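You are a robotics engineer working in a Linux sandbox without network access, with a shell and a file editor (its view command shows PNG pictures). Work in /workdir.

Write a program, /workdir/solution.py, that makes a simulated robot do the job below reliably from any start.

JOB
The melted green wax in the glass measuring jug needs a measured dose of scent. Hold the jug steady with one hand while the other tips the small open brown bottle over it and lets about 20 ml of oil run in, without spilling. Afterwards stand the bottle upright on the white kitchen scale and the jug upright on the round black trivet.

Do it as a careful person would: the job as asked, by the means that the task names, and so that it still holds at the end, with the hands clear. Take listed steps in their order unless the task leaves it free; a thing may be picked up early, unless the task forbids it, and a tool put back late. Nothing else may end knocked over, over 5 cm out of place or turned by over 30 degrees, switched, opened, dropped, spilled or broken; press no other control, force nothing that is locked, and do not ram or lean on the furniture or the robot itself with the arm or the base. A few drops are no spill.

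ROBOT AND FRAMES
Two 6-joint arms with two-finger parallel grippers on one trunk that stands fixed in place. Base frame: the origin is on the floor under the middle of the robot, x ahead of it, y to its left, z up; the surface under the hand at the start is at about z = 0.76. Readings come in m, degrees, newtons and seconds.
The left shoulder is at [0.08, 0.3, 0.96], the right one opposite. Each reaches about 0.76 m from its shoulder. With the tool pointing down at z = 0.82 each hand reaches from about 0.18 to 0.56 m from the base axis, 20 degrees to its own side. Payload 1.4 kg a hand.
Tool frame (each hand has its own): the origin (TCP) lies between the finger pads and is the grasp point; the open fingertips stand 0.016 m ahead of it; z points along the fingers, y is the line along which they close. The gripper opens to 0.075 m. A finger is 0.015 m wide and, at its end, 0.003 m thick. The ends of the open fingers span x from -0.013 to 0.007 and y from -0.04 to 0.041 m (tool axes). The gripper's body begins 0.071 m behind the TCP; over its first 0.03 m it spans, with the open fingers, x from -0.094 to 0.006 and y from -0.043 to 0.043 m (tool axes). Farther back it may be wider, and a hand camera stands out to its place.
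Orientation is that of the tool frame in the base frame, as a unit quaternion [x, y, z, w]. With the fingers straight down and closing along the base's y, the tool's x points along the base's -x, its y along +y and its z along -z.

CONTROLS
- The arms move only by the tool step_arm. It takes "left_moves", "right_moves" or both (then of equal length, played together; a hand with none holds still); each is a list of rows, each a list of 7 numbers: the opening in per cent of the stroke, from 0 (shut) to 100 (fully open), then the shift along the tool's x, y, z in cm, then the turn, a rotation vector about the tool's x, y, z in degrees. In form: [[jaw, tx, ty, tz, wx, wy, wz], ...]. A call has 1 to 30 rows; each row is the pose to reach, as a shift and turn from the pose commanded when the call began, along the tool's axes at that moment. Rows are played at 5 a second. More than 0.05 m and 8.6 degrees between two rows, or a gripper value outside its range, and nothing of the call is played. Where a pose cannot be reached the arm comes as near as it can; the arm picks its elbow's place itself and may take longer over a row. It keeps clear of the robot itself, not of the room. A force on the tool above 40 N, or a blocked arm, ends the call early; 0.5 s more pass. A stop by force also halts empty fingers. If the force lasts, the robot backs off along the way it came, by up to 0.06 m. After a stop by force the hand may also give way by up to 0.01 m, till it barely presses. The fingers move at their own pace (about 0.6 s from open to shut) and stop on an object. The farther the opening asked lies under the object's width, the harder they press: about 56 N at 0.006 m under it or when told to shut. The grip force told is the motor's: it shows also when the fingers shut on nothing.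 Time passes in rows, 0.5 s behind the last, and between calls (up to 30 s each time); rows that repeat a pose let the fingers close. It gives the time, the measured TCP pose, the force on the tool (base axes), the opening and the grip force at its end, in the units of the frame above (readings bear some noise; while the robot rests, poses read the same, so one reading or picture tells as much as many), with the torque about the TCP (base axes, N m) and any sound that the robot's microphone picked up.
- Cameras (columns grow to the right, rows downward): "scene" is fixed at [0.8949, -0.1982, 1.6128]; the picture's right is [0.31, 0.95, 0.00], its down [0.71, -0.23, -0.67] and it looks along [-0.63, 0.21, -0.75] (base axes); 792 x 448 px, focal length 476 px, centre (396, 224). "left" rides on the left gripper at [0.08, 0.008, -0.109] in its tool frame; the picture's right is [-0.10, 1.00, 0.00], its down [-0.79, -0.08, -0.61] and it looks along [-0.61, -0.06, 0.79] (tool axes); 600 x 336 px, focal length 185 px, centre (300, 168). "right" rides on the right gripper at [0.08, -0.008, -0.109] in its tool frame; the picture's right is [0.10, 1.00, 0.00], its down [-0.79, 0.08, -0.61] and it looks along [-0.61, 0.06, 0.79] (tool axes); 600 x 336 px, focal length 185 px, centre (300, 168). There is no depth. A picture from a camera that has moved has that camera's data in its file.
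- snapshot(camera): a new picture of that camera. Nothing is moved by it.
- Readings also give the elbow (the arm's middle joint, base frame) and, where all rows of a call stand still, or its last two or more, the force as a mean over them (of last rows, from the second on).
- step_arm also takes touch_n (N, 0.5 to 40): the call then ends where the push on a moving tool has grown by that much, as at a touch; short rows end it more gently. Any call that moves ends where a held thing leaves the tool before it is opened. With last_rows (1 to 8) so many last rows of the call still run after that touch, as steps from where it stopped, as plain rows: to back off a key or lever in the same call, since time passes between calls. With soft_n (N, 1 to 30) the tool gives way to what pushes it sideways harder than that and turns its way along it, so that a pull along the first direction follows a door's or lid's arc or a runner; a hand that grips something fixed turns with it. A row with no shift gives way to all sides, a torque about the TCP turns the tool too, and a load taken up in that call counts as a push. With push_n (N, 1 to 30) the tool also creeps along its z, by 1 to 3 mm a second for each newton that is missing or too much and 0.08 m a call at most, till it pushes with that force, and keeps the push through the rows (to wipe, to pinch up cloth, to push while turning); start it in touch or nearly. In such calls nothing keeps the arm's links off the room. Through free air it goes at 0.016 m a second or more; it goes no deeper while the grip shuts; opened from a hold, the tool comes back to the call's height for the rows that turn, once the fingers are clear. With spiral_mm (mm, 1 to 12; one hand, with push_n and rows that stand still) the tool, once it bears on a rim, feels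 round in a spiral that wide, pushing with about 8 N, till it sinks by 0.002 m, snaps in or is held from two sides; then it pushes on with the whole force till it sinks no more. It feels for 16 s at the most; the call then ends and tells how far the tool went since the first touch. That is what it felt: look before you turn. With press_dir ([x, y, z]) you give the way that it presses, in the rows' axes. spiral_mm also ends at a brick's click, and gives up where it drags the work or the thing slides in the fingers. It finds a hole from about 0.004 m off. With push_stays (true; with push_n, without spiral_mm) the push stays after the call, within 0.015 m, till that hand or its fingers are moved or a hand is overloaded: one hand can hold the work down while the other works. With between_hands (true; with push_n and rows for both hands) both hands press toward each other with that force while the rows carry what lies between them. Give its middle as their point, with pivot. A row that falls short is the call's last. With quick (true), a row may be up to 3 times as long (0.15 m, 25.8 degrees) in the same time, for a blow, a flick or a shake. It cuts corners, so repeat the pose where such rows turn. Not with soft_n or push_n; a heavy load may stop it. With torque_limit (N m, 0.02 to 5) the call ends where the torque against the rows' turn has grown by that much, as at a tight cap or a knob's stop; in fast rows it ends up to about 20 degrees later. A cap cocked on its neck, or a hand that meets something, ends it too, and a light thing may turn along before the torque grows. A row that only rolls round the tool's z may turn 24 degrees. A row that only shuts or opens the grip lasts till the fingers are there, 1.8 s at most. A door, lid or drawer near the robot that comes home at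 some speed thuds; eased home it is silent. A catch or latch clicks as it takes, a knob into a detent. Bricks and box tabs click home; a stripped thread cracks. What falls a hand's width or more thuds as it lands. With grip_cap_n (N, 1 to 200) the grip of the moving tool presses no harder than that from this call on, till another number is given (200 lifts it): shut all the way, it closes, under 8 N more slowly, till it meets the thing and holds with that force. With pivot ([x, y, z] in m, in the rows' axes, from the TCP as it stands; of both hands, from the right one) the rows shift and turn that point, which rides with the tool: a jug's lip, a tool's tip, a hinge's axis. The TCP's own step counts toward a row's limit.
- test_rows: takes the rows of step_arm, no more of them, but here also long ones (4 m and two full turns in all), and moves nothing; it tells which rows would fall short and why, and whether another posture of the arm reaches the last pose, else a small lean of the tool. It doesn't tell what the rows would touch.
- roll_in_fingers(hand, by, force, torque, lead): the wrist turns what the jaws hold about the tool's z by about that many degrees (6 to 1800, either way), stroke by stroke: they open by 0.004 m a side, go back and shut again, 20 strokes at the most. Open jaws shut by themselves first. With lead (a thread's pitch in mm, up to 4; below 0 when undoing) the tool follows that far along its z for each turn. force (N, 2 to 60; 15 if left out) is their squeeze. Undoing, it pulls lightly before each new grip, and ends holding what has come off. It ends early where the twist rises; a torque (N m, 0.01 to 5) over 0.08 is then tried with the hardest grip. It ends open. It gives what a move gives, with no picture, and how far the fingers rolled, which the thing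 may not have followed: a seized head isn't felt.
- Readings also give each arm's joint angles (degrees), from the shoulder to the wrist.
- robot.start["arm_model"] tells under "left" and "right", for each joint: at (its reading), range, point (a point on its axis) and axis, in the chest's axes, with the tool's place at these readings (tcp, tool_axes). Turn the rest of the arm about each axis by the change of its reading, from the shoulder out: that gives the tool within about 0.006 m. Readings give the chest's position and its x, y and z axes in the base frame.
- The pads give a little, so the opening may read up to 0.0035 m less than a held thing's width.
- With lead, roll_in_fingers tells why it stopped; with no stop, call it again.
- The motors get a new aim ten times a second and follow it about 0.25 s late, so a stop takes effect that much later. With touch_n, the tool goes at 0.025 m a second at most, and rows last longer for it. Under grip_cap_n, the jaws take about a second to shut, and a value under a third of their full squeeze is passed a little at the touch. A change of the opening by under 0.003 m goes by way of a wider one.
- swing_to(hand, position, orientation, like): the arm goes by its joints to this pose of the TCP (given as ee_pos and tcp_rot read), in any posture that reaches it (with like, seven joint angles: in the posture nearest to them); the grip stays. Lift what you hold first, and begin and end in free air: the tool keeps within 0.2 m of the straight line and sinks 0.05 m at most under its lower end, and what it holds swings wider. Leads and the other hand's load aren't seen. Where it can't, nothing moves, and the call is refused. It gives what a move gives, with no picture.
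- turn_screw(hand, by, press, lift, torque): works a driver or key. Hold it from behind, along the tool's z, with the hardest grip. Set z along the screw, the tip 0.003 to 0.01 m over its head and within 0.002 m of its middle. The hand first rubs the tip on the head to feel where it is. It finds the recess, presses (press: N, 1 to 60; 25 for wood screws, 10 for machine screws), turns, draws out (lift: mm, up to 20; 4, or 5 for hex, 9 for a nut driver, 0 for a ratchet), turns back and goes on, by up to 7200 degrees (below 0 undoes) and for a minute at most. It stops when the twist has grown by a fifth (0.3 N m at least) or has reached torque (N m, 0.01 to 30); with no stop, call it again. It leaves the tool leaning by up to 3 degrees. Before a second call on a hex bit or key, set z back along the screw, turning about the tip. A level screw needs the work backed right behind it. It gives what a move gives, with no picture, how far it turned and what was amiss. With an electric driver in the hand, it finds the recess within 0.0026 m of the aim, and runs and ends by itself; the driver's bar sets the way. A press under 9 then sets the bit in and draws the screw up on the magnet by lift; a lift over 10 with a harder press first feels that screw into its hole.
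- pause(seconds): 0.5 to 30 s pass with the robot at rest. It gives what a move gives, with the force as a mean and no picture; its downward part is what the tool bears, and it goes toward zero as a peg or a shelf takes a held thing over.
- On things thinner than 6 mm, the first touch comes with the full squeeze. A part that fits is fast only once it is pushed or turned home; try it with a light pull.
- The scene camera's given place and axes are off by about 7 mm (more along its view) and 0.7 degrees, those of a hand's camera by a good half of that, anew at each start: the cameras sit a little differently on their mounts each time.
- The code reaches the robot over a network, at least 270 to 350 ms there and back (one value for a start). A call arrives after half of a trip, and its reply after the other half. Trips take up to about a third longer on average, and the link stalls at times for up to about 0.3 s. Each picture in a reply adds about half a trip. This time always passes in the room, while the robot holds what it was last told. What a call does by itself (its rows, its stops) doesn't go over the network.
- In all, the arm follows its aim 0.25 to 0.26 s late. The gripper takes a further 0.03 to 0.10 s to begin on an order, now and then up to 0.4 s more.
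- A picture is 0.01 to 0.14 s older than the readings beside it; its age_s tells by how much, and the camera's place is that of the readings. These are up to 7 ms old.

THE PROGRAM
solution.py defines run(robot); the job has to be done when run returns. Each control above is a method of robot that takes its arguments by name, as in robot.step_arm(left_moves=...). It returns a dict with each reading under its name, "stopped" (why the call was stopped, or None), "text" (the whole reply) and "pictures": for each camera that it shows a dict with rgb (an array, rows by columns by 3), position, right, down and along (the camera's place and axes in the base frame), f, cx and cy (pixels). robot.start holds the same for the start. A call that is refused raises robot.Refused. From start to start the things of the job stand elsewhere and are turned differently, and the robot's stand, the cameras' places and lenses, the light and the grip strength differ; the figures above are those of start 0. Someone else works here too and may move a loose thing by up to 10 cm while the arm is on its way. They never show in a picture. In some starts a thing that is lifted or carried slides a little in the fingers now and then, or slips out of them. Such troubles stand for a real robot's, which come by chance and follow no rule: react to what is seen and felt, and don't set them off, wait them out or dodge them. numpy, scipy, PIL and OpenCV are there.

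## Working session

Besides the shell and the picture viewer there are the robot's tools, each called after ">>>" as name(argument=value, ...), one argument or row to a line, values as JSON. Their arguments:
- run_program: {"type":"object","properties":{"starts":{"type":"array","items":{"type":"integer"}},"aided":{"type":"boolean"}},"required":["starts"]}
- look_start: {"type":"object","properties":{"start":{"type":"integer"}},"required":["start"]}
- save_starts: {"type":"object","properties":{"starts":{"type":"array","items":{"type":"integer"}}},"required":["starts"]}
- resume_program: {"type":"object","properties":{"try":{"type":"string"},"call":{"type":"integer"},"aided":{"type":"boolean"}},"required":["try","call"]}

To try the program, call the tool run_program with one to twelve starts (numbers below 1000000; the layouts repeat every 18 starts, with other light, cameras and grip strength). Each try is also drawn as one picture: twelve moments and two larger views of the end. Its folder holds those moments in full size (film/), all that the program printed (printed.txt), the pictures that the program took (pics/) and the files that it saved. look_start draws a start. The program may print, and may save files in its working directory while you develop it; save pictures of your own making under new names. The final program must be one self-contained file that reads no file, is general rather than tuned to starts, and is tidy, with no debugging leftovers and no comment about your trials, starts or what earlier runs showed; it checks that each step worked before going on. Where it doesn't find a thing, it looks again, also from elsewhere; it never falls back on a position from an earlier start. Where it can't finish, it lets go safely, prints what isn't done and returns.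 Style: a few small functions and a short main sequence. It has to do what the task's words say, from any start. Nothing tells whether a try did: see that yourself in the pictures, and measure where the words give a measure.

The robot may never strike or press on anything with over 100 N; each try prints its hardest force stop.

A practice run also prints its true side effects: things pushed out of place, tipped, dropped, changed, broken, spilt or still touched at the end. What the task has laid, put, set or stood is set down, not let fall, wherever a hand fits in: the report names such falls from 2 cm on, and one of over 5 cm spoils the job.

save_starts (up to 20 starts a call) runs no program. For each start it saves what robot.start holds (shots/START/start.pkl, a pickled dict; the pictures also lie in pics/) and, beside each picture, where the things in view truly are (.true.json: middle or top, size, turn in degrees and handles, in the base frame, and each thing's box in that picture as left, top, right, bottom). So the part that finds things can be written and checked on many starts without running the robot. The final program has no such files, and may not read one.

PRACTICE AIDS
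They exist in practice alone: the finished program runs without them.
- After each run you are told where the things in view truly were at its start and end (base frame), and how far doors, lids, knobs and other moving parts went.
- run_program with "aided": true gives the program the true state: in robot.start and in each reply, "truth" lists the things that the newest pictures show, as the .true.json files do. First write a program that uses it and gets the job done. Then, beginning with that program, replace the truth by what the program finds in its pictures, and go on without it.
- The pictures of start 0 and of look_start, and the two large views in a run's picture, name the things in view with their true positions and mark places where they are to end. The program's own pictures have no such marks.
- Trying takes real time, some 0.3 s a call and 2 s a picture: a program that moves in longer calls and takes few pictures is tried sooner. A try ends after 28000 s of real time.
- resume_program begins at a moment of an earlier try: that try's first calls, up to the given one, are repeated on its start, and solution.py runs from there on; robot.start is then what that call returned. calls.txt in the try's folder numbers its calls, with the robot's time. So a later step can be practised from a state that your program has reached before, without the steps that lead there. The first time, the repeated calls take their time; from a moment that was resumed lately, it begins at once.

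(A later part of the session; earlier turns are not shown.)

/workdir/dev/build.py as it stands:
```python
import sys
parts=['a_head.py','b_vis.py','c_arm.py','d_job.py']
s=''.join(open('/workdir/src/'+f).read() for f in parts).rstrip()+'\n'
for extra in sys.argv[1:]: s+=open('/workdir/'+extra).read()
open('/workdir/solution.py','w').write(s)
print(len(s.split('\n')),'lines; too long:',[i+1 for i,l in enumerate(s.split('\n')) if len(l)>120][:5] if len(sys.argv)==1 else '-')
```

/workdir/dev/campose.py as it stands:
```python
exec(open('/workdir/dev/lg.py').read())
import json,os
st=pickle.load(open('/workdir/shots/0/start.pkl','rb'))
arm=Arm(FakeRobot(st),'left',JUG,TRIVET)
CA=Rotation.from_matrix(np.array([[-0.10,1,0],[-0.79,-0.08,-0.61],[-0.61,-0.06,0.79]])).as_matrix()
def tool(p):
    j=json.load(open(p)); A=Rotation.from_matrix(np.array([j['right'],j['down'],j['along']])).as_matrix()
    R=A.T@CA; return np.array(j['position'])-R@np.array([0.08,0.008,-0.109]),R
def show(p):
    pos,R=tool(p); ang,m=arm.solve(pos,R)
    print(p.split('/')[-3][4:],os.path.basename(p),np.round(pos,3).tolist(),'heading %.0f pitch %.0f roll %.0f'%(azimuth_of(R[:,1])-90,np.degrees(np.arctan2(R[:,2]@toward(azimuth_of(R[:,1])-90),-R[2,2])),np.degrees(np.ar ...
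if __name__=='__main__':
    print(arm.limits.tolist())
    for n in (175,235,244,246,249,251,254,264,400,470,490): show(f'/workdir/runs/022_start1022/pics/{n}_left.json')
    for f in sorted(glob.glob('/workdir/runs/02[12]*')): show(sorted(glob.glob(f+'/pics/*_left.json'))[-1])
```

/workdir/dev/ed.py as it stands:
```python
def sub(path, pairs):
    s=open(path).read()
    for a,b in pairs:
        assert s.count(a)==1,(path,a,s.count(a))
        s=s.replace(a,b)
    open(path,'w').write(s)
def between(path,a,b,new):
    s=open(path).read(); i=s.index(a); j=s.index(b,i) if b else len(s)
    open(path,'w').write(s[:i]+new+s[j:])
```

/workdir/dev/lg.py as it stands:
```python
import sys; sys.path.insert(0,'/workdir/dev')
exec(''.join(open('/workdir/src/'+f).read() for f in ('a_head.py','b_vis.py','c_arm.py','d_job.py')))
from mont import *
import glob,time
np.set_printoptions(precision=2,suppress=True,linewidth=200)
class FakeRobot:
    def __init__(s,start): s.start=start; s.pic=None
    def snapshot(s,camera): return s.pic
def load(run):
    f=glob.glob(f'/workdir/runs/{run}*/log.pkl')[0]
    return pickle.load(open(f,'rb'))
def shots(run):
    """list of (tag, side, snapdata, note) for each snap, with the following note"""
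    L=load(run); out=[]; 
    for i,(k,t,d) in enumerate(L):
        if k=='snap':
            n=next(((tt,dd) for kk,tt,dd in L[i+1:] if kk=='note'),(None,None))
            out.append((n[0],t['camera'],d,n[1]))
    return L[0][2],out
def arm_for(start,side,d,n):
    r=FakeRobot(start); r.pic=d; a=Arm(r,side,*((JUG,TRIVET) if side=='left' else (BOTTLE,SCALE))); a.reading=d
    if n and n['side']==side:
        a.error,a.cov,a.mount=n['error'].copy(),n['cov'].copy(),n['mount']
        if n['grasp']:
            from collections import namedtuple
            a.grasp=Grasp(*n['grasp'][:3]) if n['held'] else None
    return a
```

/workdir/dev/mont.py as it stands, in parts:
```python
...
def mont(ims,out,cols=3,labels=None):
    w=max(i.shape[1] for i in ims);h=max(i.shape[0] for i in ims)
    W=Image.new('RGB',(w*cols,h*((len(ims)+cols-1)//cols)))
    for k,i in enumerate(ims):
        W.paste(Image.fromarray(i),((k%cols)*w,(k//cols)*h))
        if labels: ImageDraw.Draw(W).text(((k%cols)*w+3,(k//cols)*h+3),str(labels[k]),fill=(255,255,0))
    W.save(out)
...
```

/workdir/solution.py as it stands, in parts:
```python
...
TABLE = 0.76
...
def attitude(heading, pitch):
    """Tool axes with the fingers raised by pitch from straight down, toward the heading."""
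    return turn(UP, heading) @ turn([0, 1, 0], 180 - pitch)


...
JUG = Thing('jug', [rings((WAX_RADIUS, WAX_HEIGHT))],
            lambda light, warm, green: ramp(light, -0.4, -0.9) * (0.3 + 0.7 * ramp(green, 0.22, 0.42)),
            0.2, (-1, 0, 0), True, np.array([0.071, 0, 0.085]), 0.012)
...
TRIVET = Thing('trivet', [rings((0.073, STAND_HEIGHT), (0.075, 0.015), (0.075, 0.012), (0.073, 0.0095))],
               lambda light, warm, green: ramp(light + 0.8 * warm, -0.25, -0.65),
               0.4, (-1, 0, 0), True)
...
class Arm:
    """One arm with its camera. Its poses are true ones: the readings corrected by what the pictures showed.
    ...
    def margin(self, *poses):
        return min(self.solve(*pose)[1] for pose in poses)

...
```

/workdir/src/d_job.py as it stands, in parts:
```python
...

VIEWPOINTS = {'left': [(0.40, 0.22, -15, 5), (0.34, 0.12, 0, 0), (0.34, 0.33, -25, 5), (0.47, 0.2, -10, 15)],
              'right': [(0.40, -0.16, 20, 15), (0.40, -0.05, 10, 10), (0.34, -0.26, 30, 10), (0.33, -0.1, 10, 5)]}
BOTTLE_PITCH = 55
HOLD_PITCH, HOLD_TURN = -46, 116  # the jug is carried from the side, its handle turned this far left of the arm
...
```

```bash
cd /workdir; python3 dev/sumry.py 023; python3 dev/campose.py >/dev/null; python3 - <<'EOF'
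__name__='x'
exec(open('/workdir/dev/campose.py').read())
for f in sorted(glob.glob('/workdir/runs/023*')): show(sorted(glob.glob(f+'/pics/*_left.json'))[-1])
EOF
grep -v "^ *[0-9.]* #[0-9]* r grip/hold" runs/023_start1025/notes.txt | cut -c1-150 | sed -n '8,200p'
```

```text
023_start1022 brim ['80.74'] end 85.74 lag 1.1 pitch l46/84 l55/84 l59/84 r55/53 | w ['41.2'] | rel l:F2.0,z4,t3 r:F1.0,z17,t1 l:F0.1,z23,t4 | moved [] | t 452.4 
023_start1025 brim ['81.71'] end 87.31 lag 2.3 pitch l46/83 l46/84 l56/84 l59/84 r52/62 r54/59 r55/54 r57/56 | w ['40.9'] | rel l:F3.5,z2,t2 l:F0.7,z22,t0 l:F-1.5,z42,t0 r:F0.1,z16,t4 l:F0.4,z22,t1 | moved [] | t 775.5 the jug slipped in the fingers; the jug slipped in the fingers
start1022 334_left.json [0.407, 0.062, 0.987] heading -35 pitch 6 roll -1 [34. 43. 43. 88. 89. -1.] 0
start1025 538_left.json [0.42, 0.114, 0.961] heading -26 pitch 8 roll -2 [27. 33. 65. 74. 89.  1.] 14
 73.5 #24 l survey       w74.8  | jug z0 off [-2. -1.  0.] t0 az+42 | trivet z0 off [-4.  0.  0.] t0
 79.0 #25 l find_jug     w74.8  | jug z0 off [-0.  2.  0.] t0 az+42
 84.3 #26 l find_jug     w74.8  | jug z0 off [-3. -2.  0.] t0 az+42
 84.3 #26 l HANDLE       w74.8  | jug z0 off [-3. -2.  0.] t0 az+0
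 91.3 #27 l take_handle  w74.8  | jug z0 off [1. 0. 0.] t0 az-0
 94.1 #28 l take_handle  w74.8  | jug z0 off [1. 2. 0.] t0 az-1
 97.2 #29 l take_handle  w74.8  | jug z0 off [1. 2. 0.] t0 az+0
100.7 #29 l take         w12.2 F50 tcp [72.  0. 85.] | jug z0 off [1. 2. 0.] t0 az-0
118.5 #30 l release      w12.2 Fz 3.5 | jug z2 off [-1. -2.  0.] t2 az+0
130.2 #31 l take_handle  w74.8  | jug z0 off [-1. -2.  0.] t0 az+1
133.1 #32 l take_handle  w74.8  | jug z0 off [-1. -0.  0.] t0 az-0
136.1 #33 l take_handle  w74.8  | jug z0 off [-1. -0.  0.] t0 az-0
139.1 #33 l take         w12.2 F50 tcp [71.  0. 84.] | jug z0 off [ 0. -0.  0.] t0 az+0
139.1 #34 l WATCH        w12.2 offset [-24.  29.] moved 0 | trivet z0 off [-4.  0.  0.] t0
143.0 #35 l grip/hold_o  w12.2 tilt 0.4 pitch 46 grip 84 | jug z1 off [ 0. -1.  0.] t1 az-0
147.3 #37 l grip/hold_o  w12.2 tilt 2.4 pitch 46 grip 84 | jug z3 off [-1.  1.  1.] t3 az+0
151.4 #39 l grip/hold_o  w12.2 tilt 2.0 pitch 46 grip 84 | jug z8 off [0. 1. 1.] t2 az+0
155.5 #41 l grip/hold_o  w12.2 tilt 1.2 pitch 46 grip 84 | jug z15 off [1. 0. 1.] t1 az+1
160.2 #43 l grip/hold_o  w12.1 tilt 9.4 pitch 56 grip 84 | jug z10 off [-1.  4. -1.] t11 az-0
165.3 #45 l grip/hold_o  w12.1 tilt 1.0 pitch 56 grip 84 | jug z15 off [ 1. -3.  2.] t2 az+0
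169.9 #47 l grip/hold_o  w12.1 tilt 3.3 pitch 59 grip 84 | jug z15 off [ 1. -0. -0.] t4 az+0
174.6 #49 l grip/hold_o  w12.1 tilt 0.3 pitch 59 grip 84 | jug z16 off [ 1. -2.  2.] t1 az+0
178.9 #51 l grip/hold_o  w12.1 tilt 1.0 pitch 59 grip 84 | jug z25 off [ 0. -3.  3.] t1 az+0
183.0 #53 l grip/hold_o  w12.1 tilt 0.4 pitch 59 grip 84 | jug z36 off [ 1. -2.  2.] t1 az+1
187.7 #55 l grip/hold_o  w12.1 tilt 1.1 pitch 59 grip 84 | jug z32 off [-0. -3.  2.] t3 az+0
192.4 #57 l grip/hold_o  w12.1 tilt 0.7 pitch 59 grip 84 | jug z37 off [ 1. -4.  3.] t3 az-0
197.2 #59 l grip/hold_o  w12.1 tilt 0.8 pitch 59 grip 84 | jug z39 off [ 1. -4.  3.] t3 az-0
202.2 #61 l grip/hold_o  w12.1 tilt 0.2 pitch 59 grip 84 | jug z35 off [ 0. -5.  4.] t3 az+0
204.8 #63 r grip/dose    w40.7 tilt 0.0 pitch 55 grip 54 | bottle z32 off [ 3.  1. -1.] t0
221.5 #64 r grip/dose    w40.7 tilt 1.7 pitch 55 grip 54 | bottle z148 off [-0.  5.  1.] t1
224.1 #65 r dose         w40.7 
225.8 #66 r grip/dose    w40.7 tilt 3.4 pitch 57 grip 56 | bottle z151 off [-3.  1. -1.] t1
229.8 #67 r dose         w40.7  | trivet z0 off [-0.  0.  0.] t0
243.7 #68 r grip/dose    w40.0 tilt 70.6 pitch 54 grip 59 btilt 70.60 (68.0) ml 0.0 | bottle z158 off [ 46. -27.  46.] t68
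245.9 #69 l grip/let_ru  w12.1 tilt 0.2 pitch 59 grip 84 btilt 70.60 (68.0) ml 0.0 | jug z35 off [ 0. -5.  5.] t4 az+0
249.2 #70 l grip/let_ru  w12.1 tilt 0.2 pitch 59 grip 84 btilt 71.48 (69.0) ml 0.0 | jug z35 off [ 0. -5.  5.] t4 az+0
252.5 #71 l grip/let_ru  w12.1 tilt 0.2 pitch 59 grip 84 btilt 72.33 (70.0) ml 0.0 | jug z35 off [ 0. -5.  5.] t4 az+0
255.7 #72 l grip/let_ru  w12.1 tilt 0.2 pitch 59 grip 84 btilt 73.11 (71.0) ml 0.0 | jug z35 off [ 0. -5.  5.] t4 az+0
258.8 #73 l grip/let_ru  w12.1 tilt 0.2 pitch 59 grip 84 btilt 73.49 (71.0) ml 0.0 | jug z35 off [ 0. -5.  5.] t4 az+0
262.1 #74 l grip/let_ru  w12.1 tilt 0.2 pitch 59 grip 84 btilt 73.98 (72.0) ml 0.0 | jug z35 off [ 0. -5.  5.] t4 az+0
265.4 #75 l grip/let_ru  w12.1 tilt 0.2 pitch 59 grip 84 btilt 74.91 (73.0) ml 0.0 | jug z35 off [ 0. -5.  5.] t4 az+0
268.6 #76 l grip/let_ru  w12.1 tilt 0.2 pitch 59 grip 84 btilt 75.21 (73.0) ml 0.0 | jug z35 off [ 0. -5.  5.] t4 az+0
271.9 #77 l grip/let_ru  w12.1 tilt 0.2 pitch 59 grip 84 btilt 76.35 (74.0) ml 0.0 | jug z35 off [ 0. -5.  5.] t4 az+0
275.1 #78 l grip/let_ru  w12.1 tilt 0.2 pitch 59 grip 84 btilt 76.92 (75.0) ml 0.0 | jug z35 off [ 0. -5.  5.] t4 az-0
278.4 #79 l grip/let_ru  w12.1 tilt 0.2 pitch 59 grip 84 btilt 77.50 (75.0) ml 0.0 | jug z35 off [ 0. -5.  5.] t4 az-0
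281.6 #80 l grip/let_ru  w12.1 tilt 0.2 pitch 59 grip 84 btilt 78.20 (76.0) ml 0.0 | jug z35 off [ 0. -5.  5.] t5 az-0
284.8 #81 l grip/let_ru  w12.1 tilt 0.2 pitch 59 grip 84 btilt 78.72 (76.0) ml 0.0 | jug z35 off [ 0. -5.  5.] t5 az-0
288.1 #82 l grip/let_ru  w12.1 tilt 0.2 pitch 59 grip 84 btilt 79.44 (77.0) ml 0.0 | jug z35 off [ 0. -5.  5.] t5 az-0
   !! the jug slipped in the fingers in let_run/check_grip
367.3 #103 l release      w12.1 Fz 0.7 | jug z22 off [ 1. -6.  4.] t0 az+0
381.1 #105 l survey       w74.4  | trivet z0 off [-3.  1.  0.] t0
385.6 #106 l survey       w74.4  | trivet z0 off [-6. -8.  0.] t0 | scale z0 off [ -2. -20.   0.] t0
391.6 #107 l survey       w74.4  | trivet z0 off [-3. -1.  0.] t0
396.4 #108 l survey       w74.4  | jug z18 off [-4.  0.  0.] t0 az-89 | trivet z0 off [-4.  0.  0.] t0
402.4 #109 l find_jug     w74.4  | jug z18 off [ 3. -3.  0.] t0 az-89
407.7 #110 l find_jug     w74.4  | jug z18 off [-2. -3.  0.] t0 az-89
407.7 #110 l HANDLE       w74.4  | jug z18 off [-2. -3.  0.] t0 az-2
420.1 #111 l take_handle  w74.4  | jug z18 off [ 1. -3.  0.] t0 az-2
422.6 #112 l take_handle  w74.4  | jug z18 off [ 0. -3.  0.] t0 az-1
428.2 #113 l take_handle  w74.4  | jug z18 off [-0. -2.  0.] t0 az-1
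431.4 #113 l take         w12.1 F50 tcp [70.  0. 83.] | jug z18 off [-0. -2. -0.] t0 az-1
434.9 #115 l grip/hold_o  w12.1 tilt 0.8 pitch 46 grip 83 | jug z19 off [-2. -1. -0.] t1 az-0
439.3 #117 l grip/hold_o  w12.1 tilt 2.0 pitch 46 grip 83 | jug z20 off [-1. -1.  0.] t2 az-0
442.4 #120 l release      w3.2 Fz -1.5 | jug z42 off [ 3. -1. 24.] t0 az+1
456.4 #122 l survey       w74.9  | trivet z0 off [-6.  0.  0.] t0
460.9 #123 l survey       w74.9  | trivet z0 off [-7. -5.  0.] t0
466.4 #124 l survey       w74.9  | trivet z0 off [-9.  6.  0.] t0
471.2 #125 l survey       w74.9  | jug z18 off [-4.  1.  0.] t0 az-87 | trivet z0 off [-5.  1.  0.] t0
477.4 #126 l find_jug     w74.9  | jug z18 off [ 2. -2.  0.] t0 az-87
482.7 #127 l find_jug     w74.9  | jug z18 off [ 3. -5.  0.] t0 az-87
486.7 #128 l find_jug     w74.9  | jug z18 off [3. 4. 0.] t0 az-87
486.7 #128 l HANDLE       w74.9  | jug z18 off [3. 4. 0.] t0 az-5
505.0 #129 l take_handle  w74.9  | jug z18 off [-2. -0.  0.] t0 az-5
507.6 #130 l take_handle  w74.9  | jug z18 off [-2. -1.  0.] t0 az-1
513.3 #131 l take_handle  w74.9  | jug z18 off [-3. -2.  0.] t0 az-3
516.5 #131 l take         w12.4 F50 tcp [72.  0. 83.] | jug z18 off [-2. -2. -0.] t0 az-1
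520.1 #133 l grip/hold_o  w12.4 tilt 0.4 pitch 46 grip 83 | jug z19 off [-4. -2.  1.] t0 az-1
524.4 #135 l grip/hold_o  w12.4 tilt 2.2 pitch 46 grip 83 | jug z20 off [-4. -1.  0.] t2 az+0
528.5 #137 l grip/hold_o  w12.4 tilt 2.6 pitch 46 grip 83 | jug z23 off [-3.  2.  1.] t3 az-0
532.7 #139 l grip/hold_o  w12.4 tilt 2.2 pitch 46 grip 83 | jug z25 off [-3.  1.  1.] t3 az-0
536.9 #141 l grip/hold_o  w12.4 tilt 0.5 pitch 46 grip 83 | jug z35 off [-2. -1.  1.] t1 az+0
541.5 #143 l grip/hold_o  w12.4 tilt 0.5 pitch 46 grip 83 | jug z31 off [-3. -3.  1.] t1 az-0
544.2 #145 r grip/dose    w40.0 tilt 0.7 pitch 54 grip 59 | bottle z36 off [ 3. -0.  5.] t6
560.8 #146 r grip/dose    w40.0 tilt 2.9 pitch 52 grip 62 | bottle z156 off [-4.  7.  1.] t5
563.5 #147 r dose         w40.0  | trivet z0 off [-2.  7.  0.] t0
565.6 #148 r grip/dose    w40.0 tilt 1.7 pitch 52 grip 62 | bottle z137 off [-4.  9. -4.] t4
569.7 #149 r dose         w40.0  | trivet z0 off [-2.  7.  0.] t0
584.0 #150 r grip/dose    w40.0 tilt 72.6 pitch 52 grip 62 btilt 72.55 (70.0) ml 0.0 | bottle z158 off [ 44. -28.  41.] t70
586.2 #151 l grip/let_ru  w12.4 tilt 0.4 pitch 46 grip 83 btilt 72.55 (70.0) ml 0.0 | jug z34 off [-2. -3.  2.] t1 az-1
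589.4 #152 l grip/let_ru  w12.4 tilt 0.4 pitch 46 grip 83 btilt 73.53 (71.0) ml 0.0 | jug z34 off [-2. -3.  2.] t1 az-1
592.5 #153 l grip/let_ru  w12.3 tilt 0.4 pitch 46 grip 83 btilt 74.29 (72.0) ml 0.0 | jug z34 off [-2. -3.  2.] t1 az-1
595.7 #154 l grip/let_ru  w12.3 tilt 0.4 pitch 46 grip 83 btilt 74.69 (72.0) ml 0.0 | jug z34 off [-2. -3.  2.] t1 az-1
598.9 #155 l grip/let_ru  w12.3 tilt 0.4 pitch 46 grip 83 btilt 75.49 (73.0) ml 0.0 | jug z34 off [-2. -3.  2.] t1 az-1
602.1 #156 l grip/let_ru  w12.3 tilt 0.3 pitch 46 grip 83 btilt 76.51 (74.0) ml 0.0 | jug z35 off [-3. -3.  3.] t1 az-1
605.3 #157 l grip/let_ru  w12.3 tilt 0.3 pitch 46 grip 83 btilt 76.75 (74.0) ml 0.0 | jug z35 off [-3. -3.  3.] t1 az-1
608.5 #158 l grip/let_ru  w12.3 tilt 0.3 pitch 46 grip 83 btilt 77.52 (75.0) ml 0.0 | jug z35 off [-3. -3.  2.] t1 az-1
611.7 #159 l grip/let_ru  w12.3 tilt 0.3 pitch 46 grip 83 btilt 78.35 (76.0) ml 0.0 | jug z35 off [-3. -3.  2.] t1 az-1
614.8 #160 l grip/let_ru  w12.3 tilt 0.3 pitch 46 grip 83 btilt 78.95 (77.0) ml 0.0 | jug z35 off [-3. -3.  2.] t1 az-1
618.0 #161 l grip/let_ru  w12.3 tilt 0.3 pitch 46 grip 83 btilt 79.66 (77.0) ml 0.0 | jug z35 off [-3. -3.  2.] t1 az-1
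621.1 #162 l grip/let_ru  w12.3 tilt 0.3 pitch 46 grip 83 btilt 80.47 (78.0) ml 0.0 | jug z35 off [-3. -3.  2.] t1 az-1
624.4 #163 l grip/let_ru  w12.3 tilt 0.3 pitch 46 grip 83 btilt 81.12 (79.0) ml 0.0 | jug z35 off [-3. -3.  2.] t1 az-1
627.6 #164 l grip/let_ru  w12.3 tilt 0.3 pitch 46 grip 83 btilt 81.71 (80.0) ml 0.0 | jug z35 off [-3. -4.  2.] t1 az-1
632.7 #165 l grip/settle  w12.3 tilt 0.3 pitch 46 grip 83 btilt 81.71 (80.0) ml 0.0 | jug z35 off [-3. -4.  2.] t1 az-1
635.9 #166 l grip/let_ru  w12.3 tilt 0.3 pitch 46 grip 83 btilt 82.94 (81.0) ml 5.5 | jug z36 off [-3. -4.  3.] t1 az-1
639.0 #167 l grip/let_ru  w12.3 tilt 0.4 pitch 46 grip 83 btilt 84.51 (82.0) ml 11.1 | jug z36 off [-3. -4.  3.] t1 az-1
642.5 #168 l grip/let_ru  w12.3 tilt 0.4 pitch 46 grip 83 btilt 85.59 (83.0) ml 15.0 | jug z36 off [-3. -4.  3.] t1 az-1
645.8 #169 l grip/let_ru  w12.3 tilt 0.4 pitch 46 grip 83 btilt 86.63 (84.0) ml 18.8 | jug z36 off [-3. -4.  3.] t1 az-1
649.0 #170 l grip/let_ru  w12.3 tilt 0.3 pitch 46 grip 83 btilt 87.31 (85.0) ml 21.2 | jug z36 off [-3. -4.  3.] t1 az-1
726.9 #190 r release      w40.0 Fz 0.1 | bottle z16 off [ 5. -0. -4.] t4
738.6 #191 r put_on_stand w75.1  | bottle z18 off [-1.  0.  1.] t0 | scale z0 off [-0. -0.  0.] t0
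744.1 #193 l grip/hold_o  w12.3 tilt 0.5 pitch 46 grip 83 | jug z40 off [-1. -4.  4.] t3 az-0
748.4 #195 l grip/hold_o  w12.3 tilt 0.5 pitch 46 grip 83 | jug z34 off [-1. -4.  4.] t3 az-0
748.4 #197 l put_on_stand w12.3  | trivet z0 off [-1. -3.  0.] t0
762.3 #199 l release      w12.3 Fz 0.4 | jug z22 off [-1. -6.  3.] t1 az-1
775.5 #200 l put_on_stand w75.0  | jug z18 off [ 1. -3.  0.] t0 az-1 | trivet z0 off [-4. -1.  0.] t0
```

View /tmp/m.png

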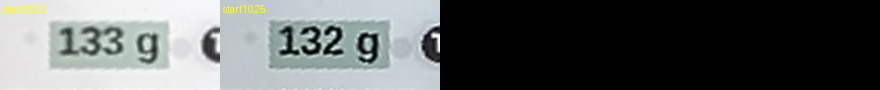

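```bash
cd /workdir; python3 - <<'EOF'
exec(open('/workdir/dev/ed.py').read())
sub('/workdir/src/d_job.py',[
("""VIEWPOINTS = {'left': [(0.40, 0.22, -15, 5), (0.34, 0.12, 0, 0), (0.34, 0.33, -25, 5), (0.47, 0.2, -10, 15)],
              'right': [(0.40, -0.16, 20, 15), (0.40, -0.05, 10, 10), (0.34, -0.26, 30, 10), (0.33, -0.1, 10, 5)]}
""","""VIEWPOINTS = {  # x, y, heading, pitch
    'left': [(0.40, 0.22, -15, 5), (0.34, 0.12, 0, 0), (0.41, 0.08, -30, 14),
             (0.34, 0.33, -25, 5), (0.47, 0.2, -10, 15)],
    'right': [(0.40, -0.16, 20, 15), (0.40, -0.05, 10, 10), (0.34, -0.26, 30, 10), (0.33, -0.1, 10, 5)]}
""")])
EOF
python3 dev/build.py; python3 - <<'EOF'
__name__='x'
exec(open('/workdir/dev/campose.py').read())
for side in ('left','right'):
    a=Arm(FakeRobot(st),side,JUG,TRIVET)
    P=[(np.array([x,y,TABLE+0.24]),attitude(h,p)) for x,y,h,p in VIEWPOINTS[side]]
    print(side,[round(float(a.margin(p))) for p in P])
EOF
grep -n -i "truth\|pickle\|open(\|DEV\|start [0-9]" solution.py; python3 -c "
import importlib.util as u; s=u.spec_from_file_location('s','solution.py'); m=u.module_from_spec(s); s.loader.exec_module(m); print(m.run)"; rm -rf __pycache__
```

```text
904 lines; too long: []
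left [8, 4, 13, 11, 14]
right [20, 3, 16, 9]
<function run at 0x7f072c2000e0>
```

>>> run_program(
  starts=[1026,1027,1028,1029,1030,1031,1032,1033,1034],
)

```text
start 1026: the program ran to its end; ended at 482 s after 322 calls; force stops 0; side effects: none; picture: runs/024_start1026/film.png
truly, at the start (base frame, m): glass measuring jug middle [0.379, 0.232, 0.809], turned -166.0 degrees; fragrance oil bottle middle [0.463, 0.037, 0.816], turned 53.0 degrees; kitchen scale pan top [0.448, -0.25, 0.778], turned -90.0 degrees; trivet top [0.325, -0.012, 0.778], turned 97.0 degrees; kitchen scale tare button middle [0.344, -0.305, 0.779], slid to -0.0 (shut 0.0, open 0.002); kitchen scale middle [0.43, -0.25, 0.769], turned -90.0 degrees; lid middle [0.38, -0.4, 0.768], turned -90.0 degrees; spoon rest middle [0.625, -0.42, 0.774], turned -6.0 degrees; candle lighter middle [0.295, -0.62, 0.774], turned -90.0 degrees; trivet middle [0.325, -0.012, 0.769], turned 97.0 degrees; craft stick middle [0.62, 0.485, 0.761], turned -92.0 degrees; craft stick middle [0.632, 0.474, 0.761], turned -91.0 degrees; lighter button middle [0.295, -0.593, 0.79], slid to -0.0 (shut 0.0, open 0.004); craft stick middle [0.662, 0.469, 0.761], turned -88.0 degrees; craft stick middle [0.647, 0.491, 0.761], turned -90.0 degrees; sponge middle [0.375, -0.63, 0.776]
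truly, at the end (base frame, m): glass measuring jug middle [0.342, 0.005, 0.827], turned -113.0 degrees; fragrance oil bottle middle [0.442, -0.25, 0.834], turned 22.0 degrees; kitchen scale pan top [0.448, -0.25, 0.778], turned -90.0 degrees; trivet top [0.325, -0.012, 0.778], turned 97.0 degrees; kitchen scale tare button middle [0.344, -0.305, 0.779], slid to -0.0 (shut 0.0, open 0.002); kitchen scale middle [0.43, -0.25, 0.769], turned -90.0 degrees; trivet middle [0.325, -0.012, 0.769], turned 97.0 degrees; lid middle [0.38, -0.4, 0.768], turned -90.0 degrees; candle lighter middle [0.295, -0.62, 0.774], turned -90.0 degrees; lighter button middle [0.295, -0.593, 0.79], slid to -0.0 (shut 0.0, open 0.004); spoon rest middle [0.625, -0.42, 0.774], turned -6.0 degrees; sponge middle [0.375, -0.63, 0.776]; wicked paper cup middle [0.646, -0.008, 0.804], turned -50.0 degrees; candle wick middle [0.698, 0.056, 0.836]; wicked paper cup middle [0.687, 0.084, 0.804], turned -10.0 degrees; wicked paper cup middle [0.717, -0.099, 0.804], turned -65.0 degrees
truly, parts that move: kitchen scale tare button slides from 0 (shut) to 2 (open) mm: -0 at the start, -0 to -0 on the way, -0 at the end; lighter button slides from 0 (shut) to 4 (open) mm: -0 at the start, -0 to -0 on the way, -0 at the end
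Trouble: the jug slipped in the fingers

start 1027: the program ran to its end; ended at 357 s after 264 calls; force stops 0; side effects: none; picture: runs/024_start1027/film.png
truly, at the start (base frame, m): glass measuring jug middle [0.413, 0.156, 0.809], turned -84.0 degrees; fragrance oil bottle middle [0.462, -0.169, 0.816], turned 118.0 degrees; kitchen scale pan top [0.548, -0.3, 0.778], turned -90.0 degrees; trivet top [0.445, -0.03, 0.778], turned -90.0 degrees; kitchen scale tare button middle [0.444, -0.355, 0.779], slid to -0.0 (shut 0.0, open 0.002); kitchen scale middle [0.53, -0.3, 0.769], turned -90.0 degrees; lid middle [0.48, -0.45, 0.768], turned -90.0 degrees; trivet middle [0.445, -0.03, 0.769], turned -90.0 degrees; candle lighter middle [0.395, -0.67, 0.774], turned -90.0 degrees; lighter button middle [0.395, -0.643, 0.79], slid to -0.0 (shut 0.0, open 0.004); spoon middle [0.47, 0.62, 0.769], turned 5.0 degrees; craft stick middle [0.72, 0.435, 0.761], turned -92.0 degrees; craft stick middle [0.732, 0.424, 0.761], turned -91.0 degrees; craft stick middle [0.747, 0.441, 0.761], turned -90.0 degrees; candle wick middle [0.718, -0.066, 0.828]; spoon rest middle [0.725, -0.47, 0.774], turned -6.0 degrees
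truly, at the end (base frame, m): glass measuring jug middle [0.457, -0.011, 0.827], turned -104.0 degrees; fragrance oil bottle middle [0.545, -0.304, 0.834], turned 100.0 degrees; kitchen scale pan top [0.548, -0.3, 0.778], turned -90.0 degrees; trivet top [0.445, -0.03, 0.778], turned -90.0 degrees; kitchen scale tare button middle [0.444, -0.355, 0.779], slid to -0.0 (shut 0.0, open 0.002); kitchen scale middle [0.53, -0.3, 0.769], turned -90.0 degrees; trivet middle [0.445, -0.03, 0.769], turned -90.0 degrees; lid middle [0.48, -0.45, 0.768], turned -90.0 degrees; candle lighter middle [0.395, -0.67, 0.774], turned -90.0 degrees; lighter button middle [0.395, -0.643, 0.79], slid to -0.0 (shut 0.0, open 0.004); candle wick middle [0.718, -0.066, 0.828]; spoon rest middle [0.725, -0.47, 0.774], turned -6.0 degrees; sponge middle [0.475, -0.68, 0.776]; wicked paper cup middle [0.746, -0.058, 0.804], turned -50.0 degrees; wicked paper cup middle [0.817, -0.149, 0.804], turned -65.0 degrees
truly, parts that move: kitchen scale tare button slides from 0 (shut) to 2 (open) mm: -0 at the start, -0 to -0 on the way, -0 at the end; lighter button slides from 0 (shut) to 4 (open) mm: -0 at the start, -0 to -0 on the way, -0 at the end

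start 1028: the program ran to its end; ended at 406 s after 295 calls; force stops 0; side effects: none; picture: runs/024_start1028/film.png
truly, at the start (base frame, m): glass measuring jug middle [0.431, 0.219, 0.809], turned -54.0 degrees; fragrance oil bottle middle [0.538, -0.176, 0.816], turned -159.0 degrees; kitchen scale pan top [0.498, -0.3, 0.778], turned -90.0 degrees; trivet top [0.454, -0.027, 0.778], turned -132.0 degrees; kitchen scale tare button middle [0.394, -0.355, 0.779], slid to -0.0 (shut 0.0, open 0.002); kitchen scale middle [0.48, -0.3, 0.769], turned -90.0 degrees; lid middle [0.43, -0.45, 0.768], turned -90.0 degrees; trivet middle [0.454, -0.027, 0.769], turned -132.0 degrees; craft stick middle [0.67, 0.435, 0.761], turned -92.0 degrees; craft stick middle [0.682, 0.424, 0.761], turned -91.0 degrees; spoon middle [0.42, 0.62, 0.769], turned 5.0 degrees; candle lighter middle [0.345, -0.67, 0.774], turned -90.0 degrees; craft stick middle [0.697, 0.441, 0.761], turned -90.0 degrees; craft stick middle [0.712, 0.419, 0.761], turned -88.0 degrees; lighter button middle [0.345, -0.643, 0.79], slid to -0.0 (shut 0.0, open 0.004); spoon rest middle [0.675, -0.47, 0.774], turned -6.0 degrees
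truly, at the end (base frame, m): glass measuring jug middle [0.462, -0.008, 0.827], turned -104.0 degrees; fragrance oil bottle middle [0.482, -0.304, 0.834], turned -171.0 degrees; kitchen scale pan top [0.498, -0.3, 0.778], turned -90.0 degrees; trivet top [0.454, -0.027, 0.778], turned -132.0 degrees; kitchen scale tare button middle [0.394, -0.355, 0.779], slid to -0.0 (shut 0.0, open 0.002); kitchen scale middle [0.48, -0.3, 0.769], turned -90.0 degrees; trivet middle [0.454, -0.027, 0.769], turned -132.0 degrees; lid middle [0.43, -0.45, 0.768], turned -90.0 degrees; wicked paper cup middle [0.696, -0.058, 0.804], turned -50.0 degrees; candle lighter middle [0.345, -0.67, 0.774], turned -90.0 degrees; lighter button middle [0.345, -0.643, 0.79], slid to -0.0 (shut 0.0, open 0.004); wicked paper cup middle [0.737, 0.034, 0.804], turned -10.0 degrees; spoon rest middle [0.675, -0.47, 0.774], turned -6.0 degrees; polka dot tray middle [0.753, -0.029, 0.78], turned -112.0 degrees; sponge middle [0.425, -0.68, 0.776]; candle wick middle [0.798, -0.031, 0.84]
truly, parts that move: kitchen scale tare button slides from 0 (shut) to 2 (open) mm: -0 at the start, -0 to -0 on the way, -0 at the end; lighter button slides from 0 (shut) to 4 (open) mm: -0 at the start, -0 to -0 on the way, -0 at the end

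start 1029: the program ran to its end; ended at 425 s after 290 calls; force stops 0; side effects: none; picture: runs/024_start1029/film.png
truly, at the start (base frame, m): glass measuring jug middle [0.521, 0.201, 0.809], turned 112.0 degrees; fragrance oil bottle middle [0.5, -0.168, 0.816], turned -151.0 degrees; kitchen scale pan top [0.548, -0.3, 0.778], turned -90.0 degrees; trivet top [0.459, -0.015, 0.778], turned -99.0 degrees; kitchen scale tare button middle [0.444, -0.355, 0.779], slid to -0.0 (shut 0.0, open 0.002); kitchen scale middle [0.53, -0.3, 0.769], turned -90.0 degrees; lid middle [0.48, -0.45, 0.768], turned -90.0 degrees; trivet middle [0.459, -0.015, 0.769], turned -99.0 degrees; candle lighter middle [0.395, -0.67, 0.774], turned -90.0 degrees; lighter button middle [0.395, -0.643, 0.79], slid to -0.0 (shut 0.0, open 0.004); spoon middle [0.47, 0.62, 0.769], turned 5.0 degrees; craft stick middle [0.72, 0.435, 0.761], turned -92.0 degrees; craft stick middle [0.732, 0.424, 0.761], turned -91.0 degrees; craft stick middle [0.747, 0.441, 0.761], turned -90.0 degrees; candle wick middle [0.718, -0.066, 0.828]; spoon rest middle [0.725, -0.47, 0.774], turned -6.0 degrees
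truly, at the end (base frame, m): glass measuring jug middle [0.471, 0.004, 0.827], turned -102.0 degrees; fragrance oil bottle middle [0.546, -0.298, 0.834], turned -165.0 degrees; kitchen scale pan top [0.548, -0.3, 0.778], turned -90.0 degrees; trivet top [0.459, -0.015, 0.778], turned -99.0 degrees; kitchen scale tare button middle [0.444, -0.355, 0.779], slid to -0.0 (shut 0.0, open 0.002); kitchen scale middle [0.53, -0.3, 0.769], turned -90.0 degrees; trivet middle [0.459, -0.015, 0.769], turned -99.0 degrees; lid middle [0.48, -0.45, 0.768], turned -90.0 degrees; candle lighter middle [0.395, -0.67, 0.774], turned -90.0 degrees; lighter button middle [0.395, -0.643, 0.79], slid to -0.0 (shut 0.0, open 0.004); candle wick middle [0.718, -0.066, 0.828]; spoon rest middle [0.725, -0.47, 0.774], turned -6.0 degrees; wicked paper cup middle [0.746, -0.058, 0.804], turned -50.0 degrees; sponge middle [0.475, -0.68, 0.776]; wicked paper cup middle [0.817, -0.149, 0.804], turned -65.0 degrees; wicked paper cup middle [0.787, 0.034, 0.804], turned -10.0 degrees
truly, parts that move: kitchen scale tare button slides from 0 (shut) to 2 (open) mm: -0 at the start, -0 to -0 on the way, -0 at the end; lighter button slides from 0 (shut) to 4 (open) mm: -0 at the start, -0 to -0 on the way, -0 at the end

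start 1030: the program ran to its end; ended at 406 s after 293 calls; force stops 0; side effects: none; picture: runs/024_start1030/film.png
truly, at the start (base frame, m): glass measuring jug middle [0.469, 0.221, 0.809], turned -104.0 degrees; fragrance oil bottle middle [0.539, -0.09, 0.816], turned -85.0 degrees; kitchen scale pan top [0.498, -0.3, 0.778], turned -90.0 degrees; trivet top [0.395, -0.03, 0.778], turned -90.0 degrees; kitchen scale tare button middle [0.394, -0.355, 0.779], slid to -0.0 (shut 0.0, open 0.002); kitchen scale middle [0.48, -0.3, 0.769], turned -90.0 degrees; lid middle [0.43, -0.45, 0.768], turned -90.0 degrees; trivet middle [0.395, -0.03, 0.769], turned -90.0 degrees; craft stick middle [0.67, 0.435, 0.761], turned -92.0 degrees; craft stick middle [0.682, 0.424, 0.761], turned -91.0 degrees; candle lighter middle [0.345, -0.67, 0.774], turned -90.0 degrees; spoon middle [0.42, 0.62, 0.769], turned 5.0 degrees; craft stick middle [0.697, 0.441, 0.761], turned -90.0 degrees; spoon rest middle [0.675, -0.47, 0.774], turned -6.0 degrees; candle wick middle [0.668, -0.066, 0.828]; craft stick middle [0.712, 0.419, 0.761], turned -88.0 degrees
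truly, at the end (base frame, m): glass measuring jug middle [0.405, -0.011, 0.827], turned -108.0 degrees; fragrance oil bottle middle [0.504, -0.293, 0.834], turned -108.0 degrees; kitchen scale pan top [0.498, -0.3, 0.778], turned -90.0 degrees; trivet top [0.395, -0.03, 0.778], turned -90.0 degrees; kitchen scale tare button middle [0.394, -0.355, 0.779], slid to -0.0 (shut 0.0, open 0.002); kitchen scale middle [0.48, -0.3, 0.769], turned -90.0 degrees; trivet middle [0.395, -0.03, 0.769], turned -90.0 degrees; lid middle [0.43, -0.45, 0.768], turned -90.0 degrees; candle lighter middle [0.345, -0.67, 0.774], turned -90.0 degrees; spoon rest middle [0.675, -0.47, 0.774], turned -6.0 degrees; wicked paper cup middle [0.696, -0.058, 0.804], turned -50.0 degrees; sponge middle [0.425, -0.68, 0.776]; wicked paper cup middle [0.767, -0.149, 0.804], turned -65.0 degrees; candle wick middle [0.797, -0.146, 0.842]; wicked paper cup middle [0.737, 0.034, 0.804], turned -10.0 degrees
truly, parts that move: kitchen scale tare button slides from 0 (shut) to 2 (open) mm: -0 at the start, -0 to -0 on the way, -0 at the end

start 1031: the program ran to its end; ended at 758 s after 499 calls; force stops 0; side effects: none; picture: runs/024_start1031/film.png
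truly, at the start (base frame, m): glass measuring jug middle [0.451, 0.332, 0.809], turned -87.0 degrees; fragrance oil bottle middle [0.472, 0.03, 0.816], turned -163.0 degrees; kitchen scale pan top [0.448, -0.25, 0.778], turned -90.0 degrees; trivet top [0.335, -0.059, 0.778], turned 87.0 degrees; kitchen scale tare button middle [0.344, -0.305, 0.779], slid to -0.0 (shut 0.0, open 0.002); kitchen scale middle [0.43, -0.25, 0.769], turned -90.0 degrees; lid middle [0.38, -0.4, 0.768], turned -90.0 degrees; trivet middle [0.335, -0.059, 0.769], turned 87.0 degrees; spoon rest middle [0.625, -0.42, 0.774], turned -6.0 degrees; candle lighter middle [0.295, -0.62, 0.774], turned -90.0 degrees; craft stick middle [0.62, 0.485, 0.761], turned -92.0 degrees; craft stick middle [0.662, 0.469, 0.761], turned -88.0 degrees; sponge middle [0.375, -0.63, 0.776]; candle wick middle [0.618, -0.016, 0.828]; wicked paper cup middle [0.687, 0.084, 0.804], turned -10.0 degrees; craft stick middle [0.687, 0.497, 0.761], turned -81.0 degrees
truly, at the end (base frame, m): glass measuring jug middle [0.345, -0.044, 0.827], turned -116.0 degrees; fragrance oil bottle middle [0.45, -0.251, 0.834], turned 173.0 degrees; kitchen scale pan top [0.448, -0.25, 0.778], turned -90.0 degrees; kitchen scale tare button middle [0.344, -0.305, 0.779], slid to -0.0 (shut 0.0, open 0.002); kitchen scale middle [0.43, -0.25, 0.769], turned -90.0 degrees; trivet middle [0.335, -0.059, 0.769], turned 87.0 degrees; lid middle [0.38, -0.4, 0.768], turned -90.0 degrees; candle wick middle [0.618, -0.016, 0.828]; candle lighter middle [0.295, -0.62, 0.774], turned -90.0 degrees; lighter button middle [0.295, -0.593, 0.79], slid to -0.0 (shut 0.0, open 0.004); spoon rest middle [0.625, -0.42, 0.774], turned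 -6.0 degrees; wicked paper cup middle [0.646, -0.008, 0.804], turned -50.0 degrees; sponge middle [0.375, -0.63, 0.776]; candle wick middle [0.698, 0.056, 0.836]; wicked paper cup middle [0.717, -0.099, 0.804], turned -65.0 degrees; wicked paper cup middle [0.687, 0.084, 0.804], turned -10.0 degrees
truly, parts that move: kitchen scale tare button slides from 0 (shut) to 2 (open) mm: -0 at the start, -0 to -0 on the way, -0 at the end; lighter button slides from 0 (shut) to 4 (open) mm: -0 at the start, -0 to -0 on the way, -0 at the end
Trouble: the bottle slipped in the fingers
Trouble: the bottle slipped in the fingers
Trouble: the jug slipped in the fingers
Trouble: the jug slipped in the fingers
Trouble: the bottle slipped in the fingers

start 1032: the program ran to its end; ended at 461 s after 315 calls; force stops 0; side effects: none; picture: runs/024_start1032/film.png
truly, at the start (base frame, m): glass measuring jug middle [0.532, 0.2, 0.809], turned 91.0 degrees; fragrance oil bottle middle [0.47, -0.158, 0.816], turned -105.0 degrees; kitchen scale pan top [0.548, -0.3, 0.778], turned -90.0 degrees; trivet top [0.463, -0.02, 0.778], turned -85.0 degrees; kitchen scale tare button middle [0.444, -0.355, 0.779], slid to -0.0 (shut 0.0, open 0.002); kitchen scale middle [0.53, -0.3, 0.769], turned -90.0 degrees; lid middle [0.48, -0.45, 0.768], turned -90.0 degrees; trivet middle [0.463, -0.02, 0.769], turned -85.0 degrees; candle lighter middle [0.395, -0.67, 0.774], turned -90.0 degrees; spoon middle [0.47, 0.62, 0.769], turned 5.0 degrees; lighter button middle [0.395, -0.643, 0.79], slid to -0.0 (shut 0.0, open 0.004); craft stick middle [0.72, 0.435, 0.761], turned -92.0 degrees; craft stick middle [0.732, 0.424, 0.761], turned -91.0 degrees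; craft stick middle [0.747, 0.441, 0.761], turned -90.0 degrees; candle wick middle [0.718, -0.066, 0.828]; spoon rest middle [0.725, -0.47, 0.774], turned -6.0 degrees
truly, at the end (base frame, m): glass measuring jug middle [0.475, -0.008, 0.827], turned -101.0 degrees; fragrance oil bottle middle [0.544, -0.307, 0.834], turned -135.0 degrees; kitchen scale pan top [0.548, -0.3, 0.778], turned -90.0 degrees; trivet top [0.463, -0.02, 0.778], turned -85.0 degrees; kitchen scale tare button middle [0.444, -0.355, 0.779], slid to -0.0 (shut 0.0, open 0.002); kitchen scale middle [0.53, -0.3, 0.769], turned -90.0 degrees; trivet middle [0.463, -0.02, 0.769], turned -85.0 degrees; lid middle [0.48, -0.45, 0.768], turned -90.0 degrees; candle lighter middle [0.395, -0.67, 0.774], turned -90.0 degrees; lighter button middle [0.395, -0.643, 0.79], slid to -0.0 (shut 0.0, open 0.004); candle wick middle [0.718, -0.066, 0.828]; spoon rest middle [0.725, -0.47, 0.774], turned -6.0 degrees; sponge middle [0.475, -0.68, 0.776]; wicked paper cup middle [0.746, -0.058, 0.804], turned -50.0 degrees; wicked paper cup middle [0.787, 0.034, 0.804], turned -10.0 degrees; wicked paper cup middle [0.817, -0.149, 0.804], turned -65.0 degrees
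truly, parts that move: kitchen scale tare button slides from 0 (shut) to 2 (open) mm: -0 at the start, -0 to -0 on the way, -0 at the end; lighter button slides from 0 (shut) to 4 (open) mm: -0 at the start, -0 to -0 on the way, -0 at the end

start 1033: the program ran to its end; ended at 373 s after 286 calls; force stops 0; side effects: none; picture: runs/024_start1033/film.png
truly, at the start (base frame, m): glass measuring jug middle [0.467, 0.265, 0.809], turned -64.0 degrees; fragrance oil bottle middle [0.452, -0.173, 0.816], turned -77.0 degrees; kitchen scale pan top [0.498, -0.3, 0.778], turned -90.0 degrees; trivet top [0.427, 0.007, 0.778], turned 155.0 degrees; kitchen scale tare button middle [0.394, -0.355, 0.779], slid to -0.0 (shut 0.0, open 0.002); kitchen scale middle [0.48, -0.3, 0.769], turned -90.0 degrees; lid middle [0.43, -0.45, 0.768], turned -90.0 degrees; trivet middle [0.427, 0.007, 0.769], turned 155.0 degrees; craft stick middle [0.67, 0.435, 0.761], turned -92.0 degrees; craft stick middle [0.682, 0.424, 0.761], turned -91.0 degrees; spoon middle [0.42, 0.62, 0.769], turned 5.0 degrees; candle lighter middle [0.345, -0.67, 0.774], turned -90.0 degrees; craft stick middle [0.697, 0.441, 0.761], turned -90.0 degrees; spoon rest middle [0.675, -0.47, 0.774], turned -6.0 degrees; craft stick middle [0.712, 0.419, 0.761], turned -88.0 degrees; candle wick middle [0.668, -0.066, 0.828]
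truly, at the end (base frame, m): glass measuring jug middle [0.438, 0.027, 0.827], turned -103.0 degrees; fragrance oil bottle middle [0.497, -0.29, 0.834], turned -97.0 degrees; kitchen scale pan top [0.498, -0.3, 0.778], turned -90.0 degrees; trivet top [0.427, 0.007, 0.778], turned 155.0 degrees; kitchen scale tare button middle [0.394, -0.355, 0.779], slid to -0.0 (shut 0.0, open 0.002); kitchen scale middle [0.48, -0.3, 0.769], turned -90.0 degrees; trivet middle [0.427, 0.007, 0.769], turned 155.0 degrees; lid middle [0.43, -0.45, 0.768], turned -90.0 degrees; candle wick middle [0.668, -0.066, 0.828]; candle lighter middle [0.345, -0.67, 0.774], turned -90.0 degrees; lighter button middle [0.345, -0.643, 0.79], slid to -0.0 (shut 0.0, open 0.004); wicked paper cup middle [0.696, -0.058, 0.804], turned -50.0 degrees; spoon rest middle [0.675, -0.47, 0.774], turned -6.0 degrees; wicked paper cup middle [0.737, 0.034, 0.804], turned -10.0 degrees; sponge middle [0.425, -0.68, 0.776]; wicked paper cup middle [0.767, -0.149, 0.804], turned -65.0 degrees
truly, parts that move: kitchen scale tare button slides from 0 (shut) to 2 (open) mm: -0 at the start, -0 to -0 on the way, -0 at the end; lighter button slides from 0 (shut) to 4 (open) mm: -0 at the start, -0 to -0 on the way, -0 at the end

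start 1034: the program ran to its end; ended at 433 s after 302 calls; force stops 0; side effects: none; picture: runs/024_start1034/film.png
truly, at the start (base frame, m): glass measuring jug middle [0.506, 0.228, 0.809], turned 5.0 degrees; fragrance oil bottle middle [0.565, -0.051, 0.816], turned -102.0 degrees; kitchen scale pan top [0.548, -0.25, 0.778], turned -90.0 degrees; trivet top [0.426, -0.002, 0.778], turned -14.0 degrees; kitchen scale tare button middle [0.444, -0.305, 0.779], slid to -0.0 (shut 0.0, open 0.002); lid middle [0.48, -0.4, 0.768], turned -90.0 degrees; kitchen scale middle [0.53, -0.25, 0.769], turned -90.0 degrees; candle lighter middle [0.395, -0.62, 0.774], turned -90.0 degrees; lighter button middle [0.395, -0.593, 0.79], slid to -0.0 (shut 0.0, open 0.004); trivet middle [0.426, -0.002, 0.769], turned -14.0 degrees; sponge middle [0.475, -0.63, 0.776]; spoon rest middle [0.725, -0.42, 0.774], turned -6.0 degrees; craft stick middle [0.72, 0.485, 0.761], turned -92.0 degrees; craft stick middle [0.732, 0.474, 0.761], turned -91.0 degrees; spoon middle [0.47, 0.67, 0.769], turned 5.0 degrees; craft stick middle [0.747, 0.491, 0.761], turned -90.0 degrees
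truly, at the end (base frame, m): glass measuring jug middle [0.429, 0.015, 0.827], turned -103.0 degrees; fragrance oil bottle middle [0.544, -0.25, 0.834], turned -130.0 degrees; kitchen scale pan top [0.548, -0.25, 0.778], turned -90.0 degrees; trivet top [0.426, -0.002, 0.778], turned -14.0 degrees; kitchen scale tare button middle [0.444, -0.305, 0.779], slid to -0.0 (shut 0.0, open 0.002); kitchen scale middle [0.53, -0.25, 0.769], turned -90.0 degrees; trivet middle [0.426, -0.002, 0.769], turned -14.0 degrees; lid middle [0.48, -0.4, 0.768], turned -90.0 degrees; candle lighter middle [0.395, -0.62, 0.774], turned -90.0 degrees; lighter button middle [0.395, -0.593, 0.79], slid to -0.0 (shut 0.0, open 0.004); spoon rest middle [0.725, -0.42, 0.774], turned -6.0 degrees; candle wick middle [0.718, -0.016, 0.828]; sponge middle [0.475, -0.63, 0.776]; wicked paper cup middle [0.746, -0.008, 0.804], turned -50.0 degrees; wicked paper cup middle [0.817, -0.099, 0.804], turned -65.0 degrees
truly, parts that move: kitchen scale tare button slides from 0 (shut) to 2 (open) mm: -0 at the start, -0 to -0 on the way, -0 at the end; lighter button slides from 0 (shut) to 4 (open) mm: -0 at the start, -0 to -0 on the way, -0 at the end
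```

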